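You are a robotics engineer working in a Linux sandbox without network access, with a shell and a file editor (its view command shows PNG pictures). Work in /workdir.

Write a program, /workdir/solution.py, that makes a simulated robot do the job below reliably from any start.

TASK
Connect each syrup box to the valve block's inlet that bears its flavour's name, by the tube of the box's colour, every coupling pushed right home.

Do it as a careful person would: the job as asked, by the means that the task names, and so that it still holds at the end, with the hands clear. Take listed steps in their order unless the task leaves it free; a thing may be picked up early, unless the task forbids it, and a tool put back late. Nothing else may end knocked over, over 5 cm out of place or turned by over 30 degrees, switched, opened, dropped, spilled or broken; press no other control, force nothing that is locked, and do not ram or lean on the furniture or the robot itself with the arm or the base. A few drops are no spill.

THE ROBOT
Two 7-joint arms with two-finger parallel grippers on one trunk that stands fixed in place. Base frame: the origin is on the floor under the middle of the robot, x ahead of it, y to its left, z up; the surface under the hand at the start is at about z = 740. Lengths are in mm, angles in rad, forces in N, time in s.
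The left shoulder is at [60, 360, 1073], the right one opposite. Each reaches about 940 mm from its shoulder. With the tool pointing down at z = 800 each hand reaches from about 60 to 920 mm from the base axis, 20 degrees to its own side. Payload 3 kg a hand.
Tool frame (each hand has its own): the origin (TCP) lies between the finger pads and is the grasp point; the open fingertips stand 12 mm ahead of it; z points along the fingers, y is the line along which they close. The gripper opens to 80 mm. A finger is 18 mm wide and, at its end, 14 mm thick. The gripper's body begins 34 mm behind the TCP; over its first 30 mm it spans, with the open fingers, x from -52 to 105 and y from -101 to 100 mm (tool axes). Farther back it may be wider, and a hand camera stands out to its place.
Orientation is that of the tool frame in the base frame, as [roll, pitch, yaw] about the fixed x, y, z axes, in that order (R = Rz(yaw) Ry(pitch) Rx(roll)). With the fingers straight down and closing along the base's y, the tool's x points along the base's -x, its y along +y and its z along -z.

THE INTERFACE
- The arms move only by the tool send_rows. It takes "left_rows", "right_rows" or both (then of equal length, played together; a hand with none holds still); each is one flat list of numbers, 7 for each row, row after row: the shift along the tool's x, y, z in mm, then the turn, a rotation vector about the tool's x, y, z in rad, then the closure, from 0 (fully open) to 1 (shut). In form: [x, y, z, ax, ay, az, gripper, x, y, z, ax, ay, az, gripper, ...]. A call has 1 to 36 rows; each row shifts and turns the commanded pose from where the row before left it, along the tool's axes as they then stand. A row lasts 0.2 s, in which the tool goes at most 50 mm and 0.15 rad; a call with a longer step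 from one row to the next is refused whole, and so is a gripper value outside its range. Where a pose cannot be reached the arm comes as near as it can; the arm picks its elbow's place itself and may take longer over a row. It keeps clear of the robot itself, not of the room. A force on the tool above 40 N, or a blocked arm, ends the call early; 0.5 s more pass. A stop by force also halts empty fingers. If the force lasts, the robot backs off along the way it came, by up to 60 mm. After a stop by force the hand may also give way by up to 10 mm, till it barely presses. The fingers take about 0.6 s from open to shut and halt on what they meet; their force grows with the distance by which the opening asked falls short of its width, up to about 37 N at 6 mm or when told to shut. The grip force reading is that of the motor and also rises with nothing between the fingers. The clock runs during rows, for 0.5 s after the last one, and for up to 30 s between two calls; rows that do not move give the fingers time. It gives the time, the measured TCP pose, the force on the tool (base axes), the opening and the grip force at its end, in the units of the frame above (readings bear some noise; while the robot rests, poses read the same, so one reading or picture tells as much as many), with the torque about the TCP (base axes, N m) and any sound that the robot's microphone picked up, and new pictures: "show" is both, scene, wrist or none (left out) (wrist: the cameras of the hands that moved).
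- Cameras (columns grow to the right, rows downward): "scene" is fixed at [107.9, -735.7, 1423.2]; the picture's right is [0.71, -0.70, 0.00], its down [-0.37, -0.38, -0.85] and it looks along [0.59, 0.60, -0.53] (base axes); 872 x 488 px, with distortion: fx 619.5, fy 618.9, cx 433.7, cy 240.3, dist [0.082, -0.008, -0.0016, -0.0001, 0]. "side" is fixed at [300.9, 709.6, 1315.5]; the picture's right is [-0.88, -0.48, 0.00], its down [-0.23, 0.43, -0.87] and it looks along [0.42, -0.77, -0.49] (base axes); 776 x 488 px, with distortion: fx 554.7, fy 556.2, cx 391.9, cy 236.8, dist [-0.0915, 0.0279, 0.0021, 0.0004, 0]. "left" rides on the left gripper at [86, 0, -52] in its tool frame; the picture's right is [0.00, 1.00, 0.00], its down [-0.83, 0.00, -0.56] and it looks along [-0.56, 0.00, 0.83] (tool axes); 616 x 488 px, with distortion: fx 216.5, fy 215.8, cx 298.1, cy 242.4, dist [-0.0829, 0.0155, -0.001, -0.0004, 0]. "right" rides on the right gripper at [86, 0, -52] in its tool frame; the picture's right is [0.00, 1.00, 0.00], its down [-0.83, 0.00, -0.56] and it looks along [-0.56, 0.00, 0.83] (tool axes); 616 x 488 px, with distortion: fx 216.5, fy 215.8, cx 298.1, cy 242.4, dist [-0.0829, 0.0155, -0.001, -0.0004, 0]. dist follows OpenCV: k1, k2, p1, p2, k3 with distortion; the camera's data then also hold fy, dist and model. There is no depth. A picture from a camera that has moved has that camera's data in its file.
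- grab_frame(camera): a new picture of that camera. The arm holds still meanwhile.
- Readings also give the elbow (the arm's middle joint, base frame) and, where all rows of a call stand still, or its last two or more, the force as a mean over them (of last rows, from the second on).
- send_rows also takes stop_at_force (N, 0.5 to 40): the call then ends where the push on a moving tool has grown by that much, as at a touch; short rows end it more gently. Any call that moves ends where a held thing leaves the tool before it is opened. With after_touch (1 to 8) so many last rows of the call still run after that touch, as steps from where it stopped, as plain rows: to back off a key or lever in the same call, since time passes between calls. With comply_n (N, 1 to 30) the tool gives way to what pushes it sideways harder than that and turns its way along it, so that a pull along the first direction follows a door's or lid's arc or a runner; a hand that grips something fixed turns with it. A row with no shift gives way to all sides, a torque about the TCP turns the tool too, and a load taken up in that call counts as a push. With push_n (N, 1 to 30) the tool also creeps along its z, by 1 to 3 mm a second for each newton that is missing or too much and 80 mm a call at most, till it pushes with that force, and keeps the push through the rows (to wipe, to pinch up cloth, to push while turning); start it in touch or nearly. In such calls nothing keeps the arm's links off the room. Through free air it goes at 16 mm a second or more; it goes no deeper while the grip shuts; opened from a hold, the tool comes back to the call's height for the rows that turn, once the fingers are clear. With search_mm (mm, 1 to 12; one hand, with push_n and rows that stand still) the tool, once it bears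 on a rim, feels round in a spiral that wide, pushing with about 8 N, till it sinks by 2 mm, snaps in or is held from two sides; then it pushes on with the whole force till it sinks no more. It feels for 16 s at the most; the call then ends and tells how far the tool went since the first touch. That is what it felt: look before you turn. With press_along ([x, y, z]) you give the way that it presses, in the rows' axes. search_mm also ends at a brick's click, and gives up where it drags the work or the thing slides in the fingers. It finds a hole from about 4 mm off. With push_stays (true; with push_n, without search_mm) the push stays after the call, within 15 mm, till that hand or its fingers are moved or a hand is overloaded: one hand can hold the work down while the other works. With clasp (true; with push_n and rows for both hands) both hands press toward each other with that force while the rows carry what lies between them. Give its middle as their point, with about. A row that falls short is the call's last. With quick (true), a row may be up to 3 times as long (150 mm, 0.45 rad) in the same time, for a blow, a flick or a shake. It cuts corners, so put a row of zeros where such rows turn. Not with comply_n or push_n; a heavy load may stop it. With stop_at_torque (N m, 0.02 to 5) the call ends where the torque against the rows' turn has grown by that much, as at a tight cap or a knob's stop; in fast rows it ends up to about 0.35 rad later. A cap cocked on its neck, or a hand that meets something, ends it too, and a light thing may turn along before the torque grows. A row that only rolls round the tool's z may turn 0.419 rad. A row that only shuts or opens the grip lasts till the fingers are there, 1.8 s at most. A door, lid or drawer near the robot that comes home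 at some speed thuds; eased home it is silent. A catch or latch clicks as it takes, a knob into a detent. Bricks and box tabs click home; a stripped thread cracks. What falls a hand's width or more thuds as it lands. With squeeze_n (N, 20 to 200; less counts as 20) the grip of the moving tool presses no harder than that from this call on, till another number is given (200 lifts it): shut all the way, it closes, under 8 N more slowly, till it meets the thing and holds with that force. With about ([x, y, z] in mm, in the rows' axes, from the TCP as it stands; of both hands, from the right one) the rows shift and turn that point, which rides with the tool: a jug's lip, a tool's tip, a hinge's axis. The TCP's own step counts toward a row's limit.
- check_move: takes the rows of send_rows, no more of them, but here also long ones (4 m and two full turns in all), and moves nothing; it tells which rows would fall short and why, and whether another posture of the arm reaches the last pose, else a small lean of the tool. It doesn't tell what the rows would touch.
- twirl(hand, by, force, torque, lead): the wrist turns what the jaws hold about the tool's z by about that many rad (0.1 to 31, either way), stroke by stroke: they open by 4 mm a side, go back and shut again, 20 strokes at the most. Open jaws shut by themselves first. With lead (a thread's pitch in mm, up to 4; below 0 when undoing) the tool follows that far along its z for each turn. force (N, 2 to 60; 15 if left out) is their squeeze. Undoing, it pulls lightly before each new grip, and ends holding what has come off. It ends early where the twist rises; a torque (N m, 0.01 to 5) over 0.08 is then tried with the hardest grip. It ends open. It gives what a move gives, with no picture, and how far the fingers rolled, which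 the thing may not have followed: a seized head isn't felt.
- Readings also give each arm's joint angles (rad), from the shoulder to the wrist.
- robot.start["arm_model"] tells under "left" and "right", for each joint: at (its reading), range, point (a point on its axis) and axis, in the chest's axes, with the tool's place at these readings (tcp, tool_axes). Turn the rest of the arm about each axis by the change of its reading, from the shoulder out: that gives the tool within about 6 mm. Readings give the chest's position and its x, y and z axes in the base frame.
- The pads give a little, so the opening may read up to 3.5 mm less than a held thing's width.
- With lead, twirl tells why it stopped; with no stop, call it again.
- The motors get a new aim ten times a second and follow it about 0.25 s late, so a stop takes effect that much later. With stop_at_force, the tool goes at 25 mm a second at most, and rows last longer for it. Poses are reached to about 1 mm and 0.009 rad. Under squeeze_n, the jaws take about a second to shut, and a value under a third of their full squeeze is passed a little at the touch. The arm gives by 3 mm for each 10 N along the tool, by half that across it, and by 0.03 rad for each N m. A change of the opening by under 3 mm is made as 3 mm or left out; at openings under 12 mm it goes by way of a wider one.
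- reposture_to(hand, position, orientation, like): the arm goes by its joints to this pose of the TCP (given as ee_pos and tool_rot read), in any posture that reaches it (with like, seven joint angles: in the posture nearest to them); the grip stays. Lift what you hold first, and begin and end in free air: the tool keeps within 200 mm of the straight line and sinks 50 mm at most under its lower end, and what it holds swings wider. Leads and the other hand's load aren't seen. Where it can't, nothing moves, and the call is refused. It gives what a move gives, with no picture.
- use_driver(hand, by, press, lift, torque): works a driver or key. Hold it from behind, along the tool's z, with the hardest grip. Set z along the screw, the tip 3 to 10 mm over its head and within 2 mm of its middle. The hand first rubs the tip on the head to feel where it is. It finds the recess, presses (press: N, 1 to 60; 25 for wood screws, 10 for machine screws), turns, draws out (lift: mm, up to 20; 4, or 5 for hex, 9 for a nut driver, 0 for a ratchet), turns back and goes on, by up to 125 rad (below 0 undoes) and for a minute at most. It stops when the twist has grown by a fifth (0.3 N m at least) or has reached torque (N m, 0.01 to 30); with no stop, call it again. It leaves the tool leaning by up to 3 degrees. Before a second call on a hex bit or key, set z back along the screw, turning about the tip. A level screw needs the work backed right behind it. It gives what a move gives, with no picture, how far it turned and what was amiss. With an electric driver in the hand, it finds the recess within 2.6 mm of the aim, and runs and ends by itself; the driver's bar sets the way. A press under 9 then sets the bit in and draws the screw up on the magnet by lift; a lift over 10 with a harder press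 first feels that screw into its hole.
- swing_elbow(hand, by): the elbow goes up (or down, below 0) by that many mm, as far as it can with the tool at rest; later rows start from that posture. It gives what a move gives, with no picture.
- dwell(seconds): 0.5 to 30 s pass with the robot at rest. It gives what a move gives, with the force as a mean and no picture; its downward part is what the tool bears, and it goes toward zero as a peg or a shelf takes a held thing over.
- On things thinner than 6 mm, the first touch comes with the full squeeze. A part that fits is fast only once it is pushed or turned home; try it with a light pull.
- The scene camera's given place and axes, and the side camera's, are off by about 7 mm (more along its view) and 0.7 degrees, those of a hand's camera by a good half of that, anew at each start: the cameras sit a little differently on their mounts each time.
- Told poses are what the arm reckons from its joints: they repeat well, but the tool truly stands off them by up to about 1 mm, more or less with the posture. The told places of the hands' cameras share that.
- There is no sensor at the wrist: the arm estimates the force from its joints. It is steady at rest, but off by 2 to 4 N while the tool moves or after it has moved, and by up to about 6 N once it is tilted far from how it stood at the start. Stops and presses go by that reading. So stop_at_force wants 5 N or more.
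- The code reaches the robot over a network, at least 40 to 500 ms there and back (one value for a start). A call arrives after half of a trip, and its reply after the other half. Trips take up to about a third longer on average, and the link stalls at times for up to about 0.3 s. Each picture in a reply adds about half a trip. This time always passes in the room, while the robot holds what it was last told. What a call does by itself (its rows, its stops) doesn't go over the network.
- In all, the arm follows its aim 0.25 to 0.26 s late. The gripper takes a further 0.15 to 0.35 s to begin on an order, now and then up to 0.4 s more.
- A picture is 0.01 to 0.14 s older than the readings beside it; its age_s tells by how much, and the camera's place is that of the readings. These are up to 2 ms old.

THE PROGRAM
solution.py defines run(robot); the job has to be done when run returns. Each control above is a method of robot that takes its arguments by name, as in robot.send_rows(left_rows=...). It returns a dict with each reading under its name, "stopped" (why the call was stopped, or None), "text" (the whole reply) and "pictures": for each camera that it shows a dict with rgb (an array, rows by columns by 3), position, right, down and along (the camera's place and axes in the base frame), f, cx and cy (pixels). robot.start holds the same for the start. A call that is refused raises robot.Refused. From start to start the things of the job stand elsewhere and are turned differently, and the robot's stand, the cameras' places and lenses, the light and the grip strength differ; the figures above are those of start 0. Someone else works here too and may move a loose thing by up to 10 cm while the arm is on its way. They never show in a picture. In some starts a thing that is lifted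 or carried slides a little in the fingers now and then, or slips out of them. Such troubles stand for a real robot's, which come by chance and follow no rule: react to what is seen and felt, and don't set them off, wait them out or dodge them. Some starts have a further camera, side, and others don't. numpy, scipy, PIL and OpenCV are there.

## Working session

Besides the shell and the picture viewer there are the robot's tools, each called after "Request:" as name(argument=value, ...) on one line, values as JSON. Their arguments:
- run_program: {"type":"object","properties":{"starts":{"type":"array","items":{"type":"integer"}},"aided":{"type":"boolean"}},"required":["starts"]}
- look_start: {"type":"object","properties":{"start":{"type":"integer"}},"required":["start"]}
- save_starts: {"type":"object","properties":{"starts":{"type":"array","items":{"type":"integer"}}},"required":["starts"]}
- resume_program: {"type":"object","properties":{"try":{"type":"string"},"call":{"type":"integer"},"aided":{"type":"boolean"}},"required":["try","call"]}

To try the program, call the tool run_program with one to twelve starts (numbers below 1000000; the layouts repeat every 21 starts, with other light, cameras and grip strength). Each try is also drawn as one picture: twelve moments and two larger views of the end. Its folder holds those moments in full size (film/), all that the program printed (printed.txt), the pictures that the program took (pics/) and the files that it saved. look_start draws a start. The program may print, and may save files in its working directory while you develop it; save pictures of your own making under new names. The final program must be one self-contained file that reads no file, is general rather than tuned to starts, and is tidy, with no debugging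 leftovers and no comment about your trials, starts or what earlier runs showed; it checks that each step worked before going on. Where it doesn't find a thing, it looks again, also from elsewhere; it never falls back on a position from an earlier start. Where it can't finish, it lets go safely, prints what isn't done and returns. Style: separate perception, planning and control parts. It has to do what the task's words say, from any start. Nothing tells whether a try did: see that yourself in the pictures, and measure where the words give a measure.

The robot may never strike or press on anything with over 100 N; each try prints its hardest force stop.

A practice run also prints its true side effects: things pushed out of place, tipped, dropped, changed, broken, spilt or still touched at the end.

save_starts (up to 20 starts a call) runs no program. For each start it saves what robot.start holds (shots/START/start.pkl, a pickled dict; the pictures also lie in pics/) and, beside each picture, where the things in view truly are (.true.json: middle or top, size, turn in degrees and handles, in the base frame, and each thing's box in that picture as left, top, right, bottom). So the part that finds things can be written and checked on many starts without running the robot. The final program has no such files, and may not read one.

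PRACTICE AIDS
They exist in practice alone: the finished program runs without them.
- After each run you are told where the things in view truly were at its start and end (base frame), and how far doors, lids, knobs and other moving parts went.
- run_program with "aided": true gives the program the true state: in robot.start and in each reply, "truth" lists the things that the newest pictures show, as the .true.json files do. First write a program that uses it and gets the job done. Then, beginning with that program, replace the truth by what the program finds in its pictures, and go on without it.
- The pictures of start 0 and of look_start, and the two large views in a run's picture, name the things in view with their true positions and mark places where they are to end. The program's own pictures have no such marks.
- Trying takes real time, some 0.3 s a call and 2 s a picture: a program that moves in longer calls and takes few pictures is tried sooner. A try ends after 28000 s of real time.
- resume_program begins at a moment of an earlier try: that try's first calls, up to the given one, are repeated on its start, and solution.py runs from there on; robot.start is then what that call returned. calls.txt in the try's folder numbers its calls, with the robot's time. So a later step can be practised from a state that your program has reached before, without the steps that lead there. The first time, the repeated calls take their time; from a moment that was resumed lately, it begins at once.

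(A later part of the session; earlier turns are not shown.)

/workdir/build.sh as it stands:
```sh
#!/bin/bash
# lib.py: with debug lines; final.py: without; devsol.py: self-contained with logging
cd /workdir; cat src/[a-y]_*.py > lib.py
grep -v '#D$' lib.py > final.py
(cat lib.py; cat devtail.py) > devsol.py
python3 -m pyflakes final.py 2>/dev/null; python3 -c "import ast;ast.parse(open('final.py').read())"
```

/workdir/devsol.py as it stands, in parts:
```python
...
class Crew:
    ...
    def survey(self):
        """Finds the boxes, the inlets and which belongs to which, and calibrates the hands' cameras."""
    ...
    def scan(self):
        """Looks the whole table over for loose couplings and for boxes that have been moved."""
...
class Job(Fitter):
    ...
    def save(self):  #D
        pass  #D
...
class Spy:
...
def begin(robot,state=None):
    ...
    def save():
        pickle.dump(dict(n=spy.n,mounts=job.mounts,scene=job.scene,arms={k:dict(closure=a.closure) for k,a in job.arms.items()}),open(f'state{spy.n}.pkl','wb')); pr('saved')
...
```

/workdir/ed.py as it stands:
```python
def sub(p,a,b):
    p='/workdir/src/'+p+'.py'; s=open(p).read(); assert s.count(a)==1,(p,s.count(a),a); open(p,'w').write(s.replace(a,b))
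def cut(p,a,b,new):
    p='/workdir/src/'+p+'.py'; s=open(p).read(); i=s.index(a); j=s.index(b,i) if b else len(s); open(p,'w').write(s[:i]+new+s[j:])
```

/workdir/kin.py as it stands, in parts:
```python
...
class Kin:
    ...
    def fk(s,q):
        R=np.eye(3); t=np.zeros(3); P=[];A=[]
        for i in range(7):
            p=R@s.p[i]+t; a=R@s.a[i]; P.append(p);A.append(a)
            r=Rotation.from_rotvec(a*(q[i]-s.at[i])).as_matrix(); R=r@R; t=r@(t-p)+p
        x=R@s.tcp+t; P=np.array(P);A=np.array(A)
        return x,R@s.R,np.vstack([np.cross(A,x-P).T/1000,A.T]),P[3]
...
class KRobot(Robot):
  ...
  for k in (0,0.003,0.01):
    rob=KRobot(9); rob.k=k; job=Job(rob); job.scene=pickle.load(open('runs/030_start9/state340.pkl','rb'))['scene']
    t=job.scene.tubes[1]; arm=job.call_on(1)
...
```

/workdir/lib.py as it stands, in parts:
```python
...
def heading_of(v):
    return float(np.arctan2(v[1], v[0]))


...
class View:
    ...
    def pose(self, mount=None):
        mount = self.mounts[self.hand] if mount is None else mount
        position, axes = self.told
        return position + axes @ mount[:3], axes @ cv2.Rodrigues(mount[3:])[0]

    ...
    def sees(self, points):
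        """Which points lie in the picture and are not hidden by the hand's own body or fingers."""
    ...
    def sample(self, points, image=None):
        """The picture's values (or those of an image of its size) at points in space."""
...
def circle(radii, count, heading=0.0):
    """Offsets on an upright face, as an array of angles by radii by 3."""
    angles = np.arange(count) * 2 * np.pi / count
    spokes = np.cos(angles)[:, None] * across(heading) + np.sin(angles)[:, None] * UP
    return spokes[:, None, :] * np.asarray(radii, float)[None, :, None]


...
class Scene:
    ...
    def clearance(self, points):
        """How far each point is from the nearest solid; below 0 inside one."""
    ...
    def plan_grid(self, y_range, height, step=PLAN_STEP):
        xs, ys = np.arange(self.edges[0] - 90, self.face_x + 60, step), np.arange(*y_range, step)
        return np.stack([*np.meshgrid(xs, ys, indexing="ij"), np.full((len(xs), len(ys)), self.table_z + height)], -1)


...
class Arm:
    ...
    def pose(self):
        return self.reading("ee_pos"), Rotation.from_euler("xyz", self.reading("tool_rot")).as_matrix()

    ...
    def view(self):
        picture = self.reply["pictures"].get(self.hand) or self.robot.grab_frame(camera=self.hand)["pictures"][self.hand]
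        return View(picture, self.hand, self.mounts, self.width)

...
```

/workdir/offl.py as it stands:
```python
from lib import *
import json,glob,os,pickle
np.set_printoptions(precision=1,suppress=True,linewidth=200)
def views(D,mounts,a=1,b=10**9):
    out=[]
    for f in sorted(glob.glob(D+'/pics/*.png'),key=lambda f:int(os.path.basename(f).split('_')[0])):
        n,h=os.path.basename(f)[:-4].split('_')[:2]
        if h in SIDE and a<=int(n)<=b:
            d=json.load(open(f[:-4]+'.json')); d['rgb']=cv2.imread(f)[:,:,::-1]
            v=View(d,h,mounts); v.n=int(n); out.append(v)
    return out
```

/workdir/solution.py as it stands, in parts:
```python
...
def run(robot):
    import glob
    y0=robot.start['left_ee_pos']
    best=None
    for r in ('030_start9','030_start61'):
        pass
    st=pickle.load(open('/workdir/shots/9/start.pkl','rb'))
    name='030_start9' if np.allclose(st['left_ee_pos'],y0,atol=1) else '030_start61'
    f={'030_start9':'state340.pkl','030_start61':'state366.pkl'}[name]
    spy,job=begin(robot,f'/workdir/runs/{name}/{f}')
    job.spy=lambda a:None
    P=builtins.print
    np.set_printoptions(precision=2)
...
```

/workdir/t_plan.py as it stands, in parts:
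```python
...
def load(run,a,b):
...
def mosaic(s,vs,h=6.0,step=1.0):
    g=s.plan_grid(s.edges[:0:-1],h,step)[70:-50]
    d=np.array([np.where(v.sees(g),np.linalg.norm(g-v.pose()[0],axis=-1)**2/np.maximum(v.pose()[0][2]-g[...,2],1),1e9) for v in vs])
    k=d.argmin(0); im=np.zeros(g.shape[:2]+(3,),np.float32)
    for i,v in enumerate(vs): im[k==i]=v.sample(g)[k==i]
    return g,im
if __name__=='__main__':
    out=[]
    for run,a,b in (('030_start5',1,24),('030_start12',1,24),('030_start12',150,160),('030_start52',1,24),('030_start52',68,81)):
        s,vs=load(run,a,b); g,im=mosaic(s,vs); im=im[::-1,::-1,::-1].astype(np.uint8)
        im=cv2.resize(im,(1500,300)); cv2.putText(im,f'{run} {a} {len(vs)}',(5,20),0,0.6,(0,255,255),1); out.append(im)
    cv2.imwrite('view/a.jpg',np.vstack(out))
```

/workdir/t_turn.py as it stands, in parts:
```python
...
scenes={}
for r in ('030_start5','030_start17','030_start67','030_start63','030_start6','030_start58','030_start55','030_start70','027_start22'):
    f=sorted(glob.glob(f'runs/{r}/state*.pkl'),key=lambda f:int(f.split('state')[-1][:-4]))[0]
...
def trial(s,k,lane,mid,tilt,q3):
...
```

```bash
cd /workdir; cat > t_turn3.py <<'E'
from t_turn import *
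import kin
s=scenes[50]
old=kin.KRobot.send_rows
def f(self,**k):
    r=old(self,**k); self.last=r; f.rob=self; return r
kin.KRobot.send_rows=f
trial(s,3,610,85,20,-0.3); rob=f.rob
for q in rob.qs[-150::5]:
    x,R,_,_=rob.kin['right'].fk(q); print(x.round(),int(np.degrees(heading_of(R[:,1]))-90),q)
E
python3 t_turn3.py
```

```text
[-100, -50, 0, 50]
[ 648. -413. 1142.] -89 [ 1.23  0.28 -1.28  1.83 -0.27  1.22  1.62]
[ 660. -413. 1189.] -89 [ 1.17  0.32 -1.26  1.68 -0.23  1.33  1.55]
[ 672. -413. 1236.] -89 [ 1.07  0.38 -1.22  1.5  -0.17  1.44  1.47]
[ 683. -413. 1284.] -89 [ 0.93  0.46 -1.18  1.28 -0.09  1.58  1.38]
[ 695. -413. 1331.] -89 [ 0.72  0.58 -1.11  0.95  0.01  1.76  1.3 ]
[ 701. -395. 1340.] -76 [ 0.78  0.51 -1.09  1.02 -0.01  1.66  1.13]
[ 705. -372. 1340.] -60 [ 0.87  0.39 -1.05  1.15 -0.05  1.53  0.93]
[ 709. -349. 1340.] -43 [ 0.9   0.31 -1.    1.23 -0.05  1.43  0.71]
[ 714. -325. 1340.] -26 [ 0.88  0.26 -0.94  1.26  0.01  1.37  0.46]
[ 718. -302. 1340.] -9 [ 0.83  0.26 -0.87  1.25  0.12  1.36  0.18]
[ 714. -289. 1340.] 6 [ 0.78  0.22 -0.81  1.27  0.21  1.36 -0.11]
[ 699. -289. 1340.] 23 [ 0.77  0.14 -0.78  1.36  0.27  1.33 -0.41]
[ 683. -289. 1340.] 39 [ 0.74  0.09 -0.76  1.4   0.37  1.37 -0.72]
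[ 667. -289. 1340.] 56 [ 0.7   0.09 -0.76  1.39  0.48  1.48 -1.03]
[ 651. -289. 1340.] 73 [ 0.64  0.12 -0.76  1.34  0.57  1.62 -1.33]
[ 636. -290. 1340.] -269 [ 0.57  0.17 -0.75  1.27  0.65  1.8  -1.61]
[ 637. -261. 1268.] -269 [ 0.67  0.08 -0.71  1.55  0.58  1.56 -1.63]
[ 637. -225. 1203.] -269 [ 0.72  0.06 -0.67  1.73  0.58  1.37 -1.64]
[ 637. -156. 1164.] -269 [ 0.79  0.1  -0.62  1.79  0.61  1.23 -1.59]
[ 637.  -87. 1126.] -269 [ 0.84  0.18 -0.56  1.8   0.67  1.12 -1.56]
[ 637.  -31. 1076.] -269 [ 0.88  0.29 -0.51  1.79  0.75  1.01 -1.56]
[ 637.   15. 1018.] -269 [ 0.89  0.41 -0.46  1.77  0.84  0.92 -1.58]
[637.  61. 960.] -269 [ 0.9   0.55 -0.4   1.7   0.92  0.84 -1.6 ]
[637.  78. 889.] -269 [ 0.88  0.69 -0.34  1.66  1.01  0.76 -1.67]
[647.  83. 864.] 76 [ 0.92  0.74 -0.34  1.66  1.1   0.6  -1.52]
[658.  84. 850.] 59 [ 0.98  0.8  -0.38  1.65  1.15  0.44 -1.26]
[670.  86. 837.] 43 [ 1.08  0.89 -0.47  1.61  1.14  0.34 -0.92]
[681.  88. 823.] 26 [ 1.2   1.02 -0.63  1.56  1.07  0.32 -0.47]
[693.  89. 809.] 9 [ 1.31  1.19 -0.82  1.47  0.99  0.41  0.01]
[725.  90. 801.] 0 [ 1.27  1.34 -0.92  1.29  0.92  0.54  0.32]
```

```bash
cd /workdir; cp -r src src_v3; cat > exp_tail.py <<'E'

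def run(robot):
    spy,job=begin(robot,None)
    job.survey(); job.save(); job.scan(); job.save()
E
./build.sh; cat devsol.py exp_tail.py > solution.py
```

```text
(no output)
```

Request:
run_program(starts=[23,24,29,32,35,36,41], aided=true)

```text
start 23: the program ran to its end; ended at 120 s after 37 calls; force stops 0; side effects: none; picture: runs/032_start23/film.png
truly, at the start (base frame, mm): red tube middle [724.0, 10.0, 744.0]; red coupling middle [727.0, 284.0, 748.0], turned 92.0 degrees; red coupling middle [720.0, -264.0, 748.0], turned 8.0 degrees; yellow tube middle [625.0, -12.0, 744.0]; yellow coupling middle [636.0, 262.0, 748.0], turned -1.0 degrees; yellow coupling middle [612.0, -286.0, 748.0], turned 173.0 degrees; green tube middle [759.0, -105.0, 744.0]; green coupling middle [762.0, 169.0, 748.0], turned 86.0 degrees; green coupling middle [753.0, -379.0, 748.0], turned 8.0 degrees; blue tube middle [691.0, -121.0, 744.0]; blue coupling middle [704.0, 153.0, 748.0], turned 20.0 degrees; blue coupling middle [678.0, -394.0, 748.0], turned 11.0 degrees; purple tube middle [677.0, 23.0, 744.0]; purple coupling middle [686.0, 296.0, 748.0], turned 1.0 degrees; purple coupling middle [670.0, -251.0, 748.0], turned 168.0 degrees; berry syrup box middle [881.0, -393.0, 840.0], turned -89.0 degrees
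truly, at the end (base frame, mm): red tube middle [724.0, 10.0, 744.0]; red coupling middle [727.0, 284.0, 748.0], turned 92.0 degrees; red coupling middle [720.0, -264.0, 748.0], turned 8.0 degrees; yellow tube middle [625.0, -12.0, 744.0]; yellow coupling middle [636.0, 262.0, 748.0], turned -1.0 degrees; yellow coupling middle [612.0, -286.0, 748.0], turned 173.0 degrees; green tube middle [759.0, -105.0, 744.0]; green coupling middle [762.0, 169.0, 748.0], turned 86.0 degrees; green coupling middle [753.0, -379.0, 748.0], turned 8.0 degrees; blue tube middle [691.0, -121.0, 744.0]; blue coupling middle [704.0, 153.0, 748.0], turned 20.0 degrees; blue coupling middle [678.0, -394.0, 748.0], turned 11.0 degrees; purple tube middle [677.0, 23.0, 744.0]; purple coupling middle [686.0, 296.0, 748.0], turned 1.0 degrees; purple coupling middle [670.0, -251.0, 748.0], turned 168.0 degrees; lime syrup box middle [880.0, 80.0, 840.0], turned -90.0 degrees

start 24: the program ran to its end; ended at 118 s after 37 calls; force stops 0; side effects: none; picture: runs/032_start24/film.png
truly, at the start (base frame, mm): red tube middle [746.0, 97.0, 745.0]; red coupling middle [749.0, 370.0, 748.0], turned 166.0 degrees; red coupling middle [783.0, -173.0, 748.0], turned -8.0 degrees; yellow tube middle [605.0, -21.0, 744.0]; yellow coupling middle [623.0, 253.0, 748.0], turned -2.0 degrees; yellow coupling middle [585.0, -294.0, 748.0], turned 171.0 degrees; green tube middle [769.0, -95.0, 744.0]; green coupling middle [772.0, 179.0, 748.0], turned 62.0 degrees; green coupling middle [764.0, -369.0, 748.0], turned 25.0 degrees; blue tube middle [712.0, -93.0, 744.0]; blue coupling middle [726.0, 180.0, 748.0], turned 17.0 degrees; blue coupling middle [720.0, -367.0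, 748.0], turned 58.0 degrees; purple tube middle [685.0, 48.0, 744.0]; purple coupling middle [702.0, 322.0, 748.0], turned 4.0 degrees; purple coupling middle [672.0, -225.0, 748.0], turned 125.0 degrees; lagoon syrup box middle [880.0, -230.0, 840.0], turned -90.0 degrees
truly, at the end (base frame, mm): red tube middle [746.0, 97.0, 745.0]; red coupling middle [749.0, 370.0, 748.0], turned 166.0 degrees; red coupling middle [783.0, -173.0, 748.0], turned -8.0 degrees; yellow tube middle [605.0, -21.0, 744.0]; yellow coupling middle [623.0, 253.0, 748.0], turned -2.0 degrees; yellow coupling middle [585.0, -294.0, 748.0], turned 171.0 degrees; green tube middle [769.0, -95.0, 744.0]; green coupling middle [772.0, 179.0, 748.0], turned 62.0 degrees; green coupling middle [764.0, -369.0, 748.0], turned 25.0 degrees; blue tube middle [712.0, -93.0, 744.0]; blue coupling middle [726.0, 180.0, 748.0], turned 17.0 degrees; blue coupling middle [720.0, -367.0, 748.0], turned 58.0 degrees; purple tube middle [685.0, 48.0, 744.0]; purple coupling middle [702.0, 322.0, 748.0], turned 4.0 degrees; purple coupling middle [672.0, -225.0, 748.0], turned 125.0 degrees; valve block middle [860.0, -50.0, 818.0], turned -90.0 degrees

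start 29: the program ran to its end; ended at 111 s after 37 calls; force stops 0; side effects: none; picture: runs/032_start29/film.png
truly, at the start (base frame, mm): red tube middle [743.0, 35.0, 744.0]; red coupling middle [768.0, 308.0, 748.0], turned 85.0 degrees; red coupling middle [718.0, -238.0, 748.0], turned 3.0 degrees; yellow tube middle [622.0, -37.0, 744.0]; yellow coupling middle [622.0, 237.0, 748.0], turned 1.0 degrees; yellow coupling middle [620.0, -311.0, 748.0], turned 175.0 degrees; green tube middle [758.0, -59.0, 744.0]; green coupling middle [770.0, 214.0, 748.0], turned 125.0 degrees; green coupling middle [744.0, -333.0, 748.0], turned 15.0 degrees; blue tube middle [703.0, -68.0, 744.0]; blue coupling middle [694.0, 205.0, 748.0], turned 27.0 degrees; blue coupling middle [711.0, -342.0, 748.0], turned 35.0 degrees; purple tube middle [652.0, 83.0, 744.0]; purple coupling middle [641.0, 357.0, 748.0], turned 5.0 degrees; purple coupling middle [666.0, -191.0, 748.0], turned 172.0 degrees; berry syrup box middle [886.0, -350.0, 840.0], turned -91.0 degrees
truly, at the end (base frame, mm): red tube middle [743.0, 35.0, 744.0]; red coupling middle [768.0, 308.0, 748.0], turned 85.0 degrees; red coupling middle [718.0, -238.0, 748.0], turned 3.0 degrees; yellow tube middle [622.0, -37.0, 744.0]; yellow coupling middle [622.0, 237.0, 748.0], turned 1.0 degrees; yellow coupling middle [620.0, -311.0, 748.0], turned 175.0 degrees; green tube middle [758.0, -59.0, 744.0]; green coupling middle [770.0, 214.0, 748.0], turned 125.0 degrees; green coupling middle [744.0, -333.0, 748.0], turned 15.0 degrees; blue tube middle [703.0, -68.0, 744.0]; blue coupling middle [694.0, 205.0, 748.0], turned 27.0 degrees; blue coupling middle [711.0, -342.0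, 748.0], turned 35.0 degrees; purple tube middle [652.0, 83.0, 744.0]; purple coupling middle [641.0, 357.0, 748.0], turned 5.0 degrees; purple coupling middle [666.0, -191.0, 748.0], turned 172.0 degrees; valve block middle [860.0, -50.0, 818.0], turned -90.0 degrees

start 32: the program ran to its end; ended at 119 s after 38 calls; force stops 0; side effects: none; picture: runs/032_start32/film.png
truly, at the start (base frame, mm): red tube middle [725.0, 77.0, 744.0]; red coupling middle [730.0, 351.0, 748.0], turned 94.0 degrees; red coupling middle [721.0, -197.0, 748.0], turned 7.0 degrees; yellow tube middle [605.0, -71.0, 744.0]; yellow coupling middle [627.0, 202.0, 748.0], turned -3.0 degrees; yellow coupling middle [580.0, -344.0, 748.0], turned 170.0 degrees; green tube middle [748.0, -44.0, 744.0]; green coupling middle [743.0, 230.0, 748.0], turned 97.0 degrees; green coupling middle [750.0, -318.0, 748.0], turned 10.0 degrees; blue tube middle [693.0, -61.0, 744.0]; blue coupling middle [693.0, 213.0, 748.0], turned 24.0 degrees; blue coupling middle [693.0, -336.0, 748.0], turned 13.0 degrees; purple tube middle [631.0, 45.0, 744.0]; purple coupling middle [644.0, 319.0, 748.0], turned 0.0 degrees; purple coupling middle [620.0, -229.0, 748.0], turned 167.0 degrees; berry syrup box middle [871.0, -346.0, 840.0], turned -89.0 degrees
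truly, at the end (base frame, mm): red tube middle [725.0, 77.0, 744.0]; red coupling middle [730.0, 351.0, 748.0], turned 94.0 degrees; red coupling middle [721.0, -197.0, 748.0], turned 7.0 degrees; yellow tube middle [605.0, -71.0, 744.0]; yellow coupling middle [627.0, 202.0, 748.0], turned -3.0 degrees; yellow coupling middle [580.0, -344.0, 748.0], turned 170.0 degrees; green tube middle [748.0, -44.0, 744.0]; green coupling middle [743.0, 230.0, 748.0], turned 97.0 degrees; green coupling middle [750.0, -318.0, 748.0], turned 10.0 degrees; blue tube middle [693.0, -61.0, 744.0]; blue coupling middle [693.0, 213.0, 748.0], turned 24.0 degrees; blue coupling middle [693.0, -336.0, 748.0], turned 13.0 degrees; purple tube middle [631.0, 45.0, 744.0]; purple coupling middle [644.0, 319.0, 748.0], turned 0.0 degrees; purple coupling middle [620.0, -229.0, 748.0], turned 167.0 degrees; valve block middle [860.0, -50.0, 818.0], turned -90.0 degrees

start 35: the program ran to its end; ended at 130 s after 38 calls; force stops 0; side effects: none; picture: runs/032_start35/film.png
truly, at the start (base frame, mm): red tube middle [735.0, 33.0, 744.0]; red coupling middle [752.0, 306.0, 748.0], turned 85.0 degrees; red coupling middle [718.0, -241.0, 748.0], turned 29.0 degrees; yellow tube middle [602.0, -100.0, 744.0]; yellow coupling middle [601.0, 174.0, 748.0], turned 1.0 degrees; yellow coupling middle [600.0, -374.0, 748.0], turned 175.0 degrees; green tube middle [744.0, -149.0, 744.0]; green coupling middle [760.0, 125.0, 748.0], turned 84.0 degrees; green coupling middle [725.0, -422.0, 748.0], turned 6.0 degrees; blue tube middle [714.0, -46.0, 745.0]; blue coupling middle [769.0, 221.0, 748.0], turned -110.0 degrees; blue coupling middle [699.0, -318.0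, 748.0], turned 17.0 degrees; purple tube middle [686.0, 56.0, 744.0]; purple coupling middle [710.0, 329.0, 748.0], turned -1.0 degrees; purple coupling middle [665.0, -217.0, 748.0], turned 139.0 degrees; lagoon syrup box middle [880.0, -230.0, 840.0], turned -90.0 degrees
truly, at the end (base frame, mm): red tube middle [735.0, 33.0, 744.0]; red coupling middle [752.0, 306.0, 748.0], turned 85.0 degrees; red coupling middle [718.0, -241.0, 748.0], turned 29.0 degrees; yellow tube middle [602.0, -100.0, 744.0]; yellow coupling middle [601.0, 174.0, 748.0], turned 1.0 degrees; yellow coupling middle [600.0, -374.0, 748.0], turned 175.0 degrees; green tube middle [744.0, -149.0, 744.0]; green coupling middle [760.0, 125.0, 748.0], turned 84.0 degrees; green coupling middle [725.0, -422.0, 748.0], turned 6.0 degrees; blue tube middle [714.0, -46.0, 745.0]; blue coupling middle [769.0, 221.0, 748.0], turned -110.0 degrees; blue coupling middle [699.0, -318.0, 748.0], turned 17.0 degrees; purple tube middle [686.0, 56.0, 744.0]; purple coupling middle [710.0, 329.0, 748.0], turned -1.0 degrees; purple coupling middle [665.0, -217.0, 748.0], turned 139.0 degrees; valve block middle [860.0, -50.0, 818.0], turned -90.0 degrees

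start 36: the program ran to its end; ended at 109 s after 37 calls; force stops 0; side effects: none; picture: runs/032_start36/film.png
truly, at the start (base frame, mm): red tube middle [721.0, 137.0, 744.0]; red coupling middle [723.0, 411.0, 748.0], turned 97.0 degrees; red coupling middle [719.0, -137.0, 748.0], turned 9.0 degrees; yellow tube middle [622.0, -44.0, 744.0]; yellow coupling middle [643.0, 229.0, 748.0], turned -3.0 degrees; yellow coupling middle [598.0, -317.0, 748.0], turned 171.0 degrees; green tube middle [752.0, -44.0, 744.0]; green coupling middle [760.0, 229.0, 748.0], turned 83.0 degrees; green coupling middle [742.0, -318.0, 748.0], turned 7.0 degrees; blue tube middle [697.0, -30.0, 746.0]; blue coupling middle [668.0, 242.0, 748.0], turned -79.0 degrees; blue coupling middle [702.0, -304.0, 748.0], turned 53.0 degrees; purple tube middle [687.0, 56.0, 744.0]; purple coupling middle [707.0, 330.0, 748.0], turned 18.0 degrees; purple coupling middle [671.0, -217.0, 748.0], turned 107.0 degrees; lagoon syrup box middle [880.0, -180.0, 840.0], turned -90.0 degrees
truly, at the end (base frame, mm): red tube middle [721.0, 137.0, 744.0]; red coupling middle [723.0, 411.0, 748.0], turned 97.0 degrees; red coupling middle [719.0, -137.0, 748.0], turned 9.0 degrees; yellow tube middle [622.0, -44.0, 744.0]; yellow coupling middle [643.0, 229.0, 748.0], turned -3.0 degrees; yellow coupling middle [598.0, -317.0, 748.0], turned 171.0 degrees; green tube middle [752.0, -44.0, 744.0]; green coupling middle [760.0, 229.0, 748.0], turned 83.0 degrees; green coupling middle [742.0, -318.0, 748.0], turned 7.0 degrees; blue tube middle [697.0, -30.0, 746.0]; blue coupling middle [668.0, 242.0, 748.0], turned -79.0 degrees; blue coupling middle [702.0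, -304.0, 748.0], turned 53.0 degrees; purple tube middle [687.0, 56.0, 744.0]; purple coupling middle [707.0, 330.0, 748.0], turned 18.0 degrees; purple coupling middle [671.0, -217.0, 748.0], turned 107.0 degrees; valve block middle [860.0, 0.0, 818.0], turned -90.0 degrees

start 41: the program ran to its end; ended at 251 s after 77 calls; force stops 0; side effects: none; picture: runs/032_start41/film.png
truly, at the start (base frame, mm): red tube middle [696.0, -5.0, 744.0]; red coupling middle [744.0, 264.0, 748.0], turned 54.0 degrees; red coupling middle [686.0, -278.0, 748.0], turned 30.0 degrees; yellow tube middle [617.0, -110.0, 744.0]; yellow coupling middle [634.0, 164.0, 748.0], turned -2.0 degrees; yellow coupling middle [599.0, -383.0, 748.0], turned 172.0 degrees; green tube middle [756.0, -246.0, 744.0]; green coupling middle [770.0, 28.0, 748.0], turned 148.0 degrees; green coupling middle [739.0, -520.0, 748.0], turned 25.0 degrees; blue tube middle [748.0, -124.0, 744.0]; blue coupling middle [772.0, 149.0, 748.0], turned 37.0 degrees; blue coupling middle [730.0, -398.0, 748.0], turned 21.0 degrees; purple tube middle [635.0, -196.0, 744.0]; purple coupling middle [667.0, 77.0, 748.0], turned -4.0 degrees; purple coupling middle [606.0, -468.0, 748.0], turned 162.0 degrees; lagoon syrup box middle [880.0, -330.0, 840.0], turned -90.0 degrees
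truly, at the end (base frame, mm): red tube middle [696.0, -5.0, 744.0]; red coupling middle [744.0, 264.0, 748.0], turned 54.0 degrees; red coupling middle [686.0, -278.0, 748.0], turned 30.0 degrees; yellow tube middle [617.0, -110.0, 744.0]; yellow coupling middle [634.0, 164.0, 748.0], turned -2.0 degrees; yellow coupling middle [599.0, -383.0, 748.0], turned 172.0 degrees; green tube middle [756.0, -246.0, 744.0]; green coupling middle [770.0, 28.0, 748.0], turned 148.0 degrees; green coupling middle [739.0, -520.0, 748.0], turned 25.0 degrees; blue tube middle [748.0, -124.0, 744.0]; blue coupling middle [772.0, 149.0, 748.0], turned 37.0 degrees; blue coupling middle [730.0, -398.0, 748.0], turned 21.0 degrees; purple tube middle [635.0, -196.0, 744.0]; purple coupling middle [667.0, 77.0, 748.0], turned -4.0 degrees; purple coupling middle [606.0, -468.0, 748.0], turned 162.0 degrees; lime syrup box middle [880.0, 30.0, 840.0], turned -90.0 degrees
```

```bash
cd /workdir; cat > t_course.py <<'E'
from t_plan import *
def plan_of(views, grid, colour):
    eyes = np.array([view.pose()[0] for view in views])[:, None, None]
    steep = (eyes - grid)[..., 2] / np.linalg.norm(eyes - grid, axis=-1) ** 2
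    weight = np.array([view.sees(grid) for view in views]) * (200 * np.maximum(steep, 0)) ** 6
    return [(weight * [view.sample(grid, view.tints[c]) for view in views]).sum(0) / (weight.sum(0) + 1e-9) for c in colour]
def best_path(gain):
    """The run of cells, one in each column, that gathers the most."""
    total, came = np.zeros(gain.shape), np.zeros(gain.shape, int)
    steps = np.arange(-2, 3)
    rows = np.clip(np.arange(len(gain))[:, None] + steps, 0, len(gain) - 1)
    for j in range(1, gain.shape[1]):
        options = total[rows, j - 1] - 0.03 * steps ** 2
        came[:, j] = rows[np.arange(len(gain)), options.argmax(1)]
        total[:, j] = np.maximum(options.max(1) + gain[:, j], 0)
    (i, j), path = np.unravel_index(total.argmax(), total.shape), []
    while total[i, j] > 0:
        path.append((i, j)); i, j = came[i, j], j - 1
    return tuple(np.array(path[::-1], int).reshape(-1, 2).T)
def courses(s,vs):
    g=s.plan_grid(np.array(s.edges[:0:-1])+[-60,60],6.0)[:,::2]
    P=np.array(plan_of(vs,g,range(5)))*(s.clearance(g)>0)
    out=[]
    for c in range(5):
        own=cv2.GaussianBlur(P[c],(1,7),0); oth=np.delete(P,c,0).max(0)
        ij=best_path(np.maximum(own,0.22*oth)-0.3)
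        cov=P[:,ij[0],ij[1]]
        out.append((g[ij],cov))
    return out
RUNS={0:'030_start63',1:'027_start22',2:'032_start23',3:'032_start24',4:'030_start67',5:'030_start5',6:'030_start6',7:'030_start70',8:'032_start29',9:'030_start9',10:'030_start52',11:'032_start32',12:'030_start12',13:'030_start55',14:'032_start35',15:'032_start36',16:'030_start58',17:'030_start17',18:'020_start18',19:'030_start61',20:'032_start41'}
if __name__=='__main__':
    out=[]
    for L in map(int,sys.argv[1:]):
        run=RUNS[L]; a,b=(25,40) if run.startswith('032') and L!=20 else (1,24)
        s,vs=load(run,a,b); vs=[v for v in vs if v.pose()[0][2]>s.table_z+110]
        g,im=mosaic(s,vs); im=np.ascontiguousarray(im[::-1,::-1,::-1].astype(np.uint8))
        txt=[]
        for c,(pts,cov) in enumerate(courses(s,vs)):
            hid=(cov[c]<0.45)&(np.delete(cov,c,0).max(0)>0.6)
            for k in range(5):
                n=(hid&(cov.argmax(0)==k)).sum()
                if n: txt.append(f'{"rygbp"[k]}>{"rygbp"[c]}:{n}')
            uv=np.column_stack([g[0,-1,1]-pts[:,1],g[-1,0,0]-pts[:,0]]).astype(int)
            for p in uv[[0,-1]]: cv2.circle(im,tuple(map(int,p)),3,(255,255,255),-1)
            for p in uv[hid]: cv2.circle(im,tuple(map(int,p)),1,(0,0,0),-1)
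        im=cv2.resize(im[:,130:-100],(1300,290)); cv2.putText(im,f'{L} '+' '.join(txt),(5,280),0,0.7,(0,255,255),2); out.append(im); print(L,*txt)
    if len(out)%2: out.append(out[0]*0)
    cv2.imwrite('view/a.jpg',np.vstack(out))
E
time python3 t_course.py 2 3 8 14 15 20
```

```text
2
3 b>r:2 p>r:2 r>g:9
8
14 b>r:6 p>r:1
15 b>p:5
20
real	0m26.983s
user	0m23.276s
sys	0m1.530s
```

View /workdir/view/a.jpg

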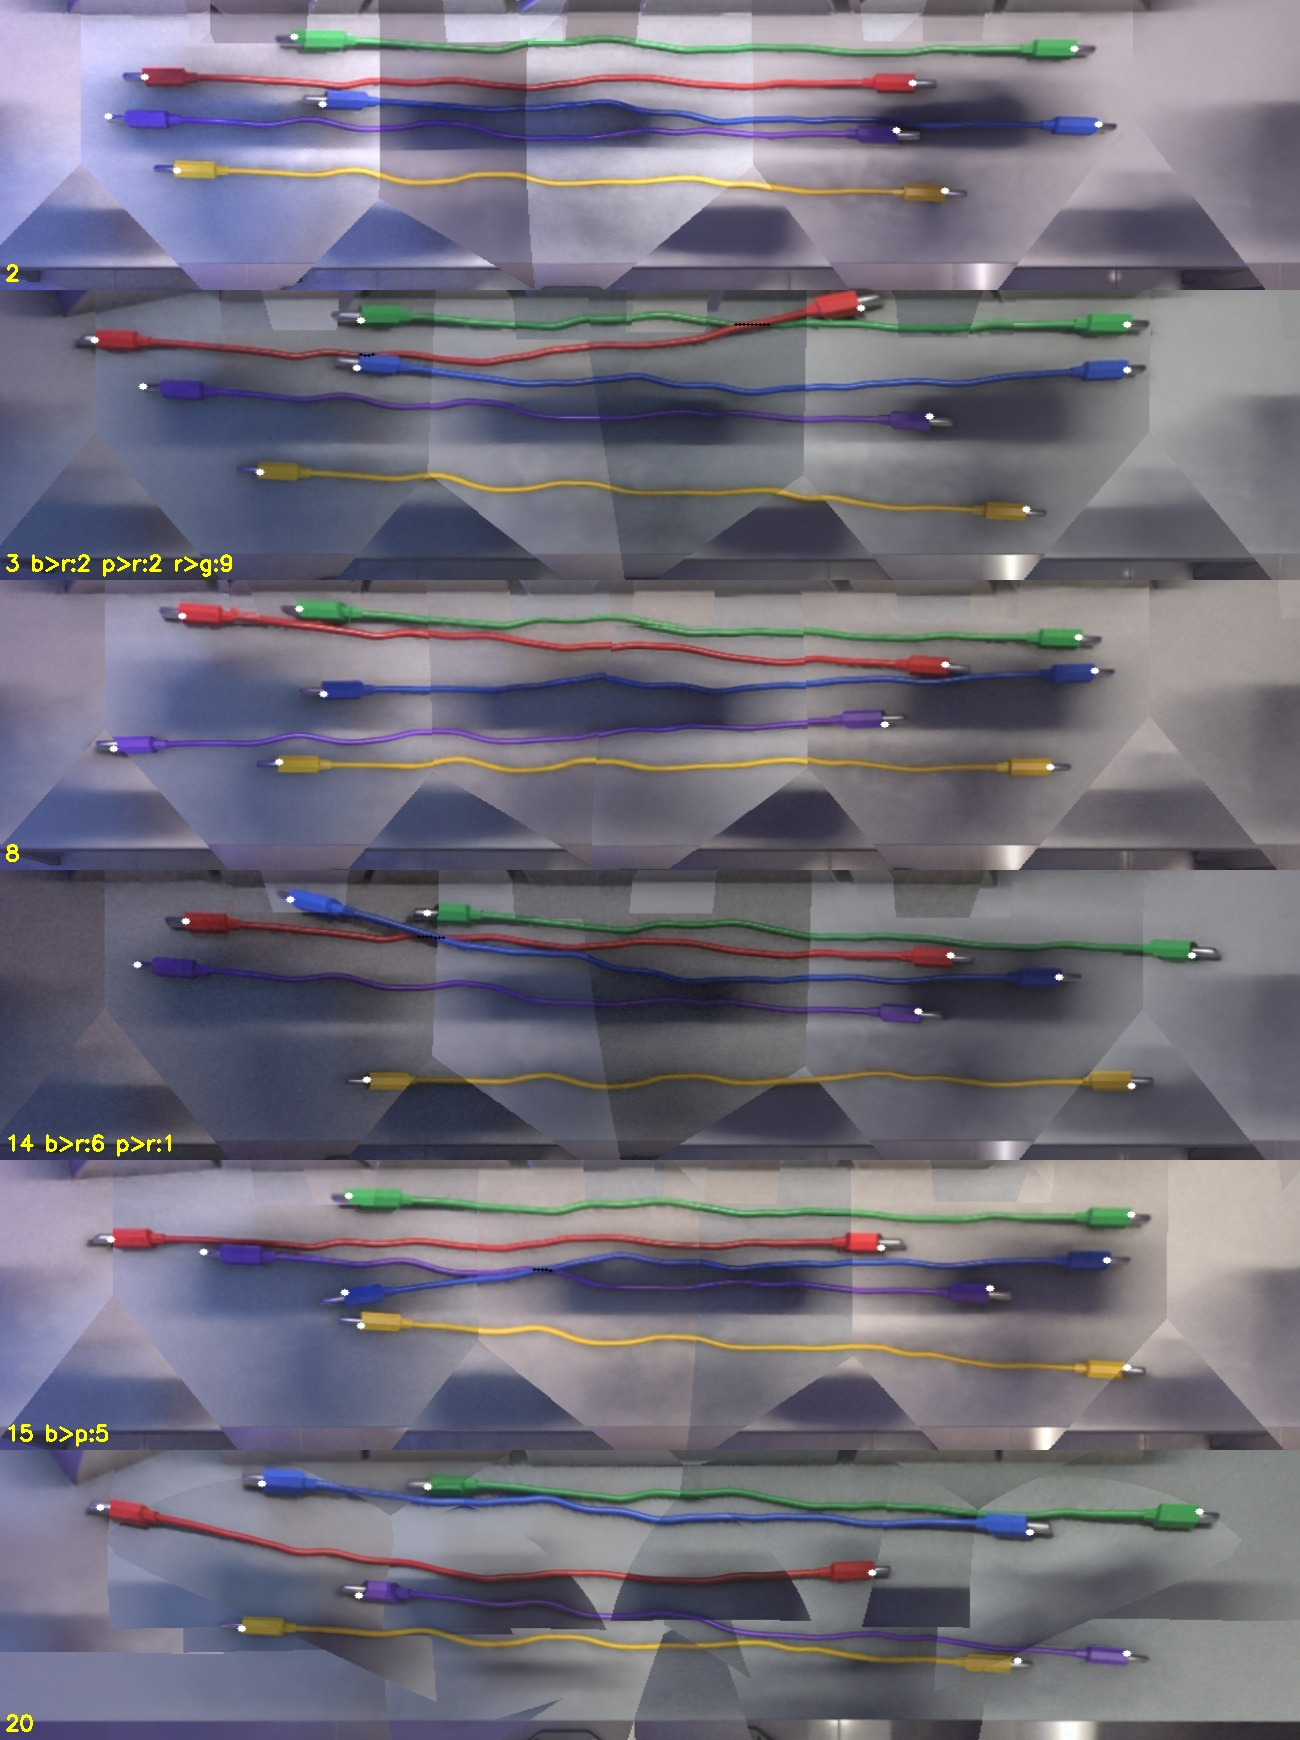

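```bash
cd /workdir; python3 - <<'E'
from ed import *
sub('t_course.py',"""        for c,(pts,cov) in enumerate(courses(s,vs)):""","""        CS=courses(s,vs)
        for c,(pts,cov) in enumerate(CS):""")
sub('t_course.py',"""                n=(hid&(cov.argmax(0)==k)).sum()""","""                n=(hid&(cov.argmax(0)==k)&(np.linalg.norm(pts[:,None]-CS[k][0],axis=-1).min(1)<8)).sum()""")
E
python3 t_course.py 0 1 4 5 6 7 9; cp view/a.jpg view/b.jpg; python3 t_course.py 10 11 12 16 17 18 19 13
```

```text
0 p>y:3 r>g:5
1
4 p>y:4 r>g:7
5 p>y:2 r>g:4 r>p:4 b>p:3
6 p>y:2 r>g:9
7 p>y:3
9 y>p:4
10 p>b:6 b>p:3
11
12 p>r:10 p>y:4 r>g:5 b>g:12 r>b:3 g>b:4
16 p>y:3
17 p>b:35
18 r>g:11
19
13Traceback (most recent call last):
  File "<stdin>", line 2, in <module>
  File "/workdir/ed.py", line 2, in sub
    p='/workdir/src/'+p+'.py'; s=open(p).read(); assert s.count(a)==1,(p,s.count(a),a); open(p,'w').write(s.replace(a,b))
                                 ~~~~^^^
FileNotFoundError: [Errno 2] No such file or directory: '/workdir/src/t_course.py.py'
```

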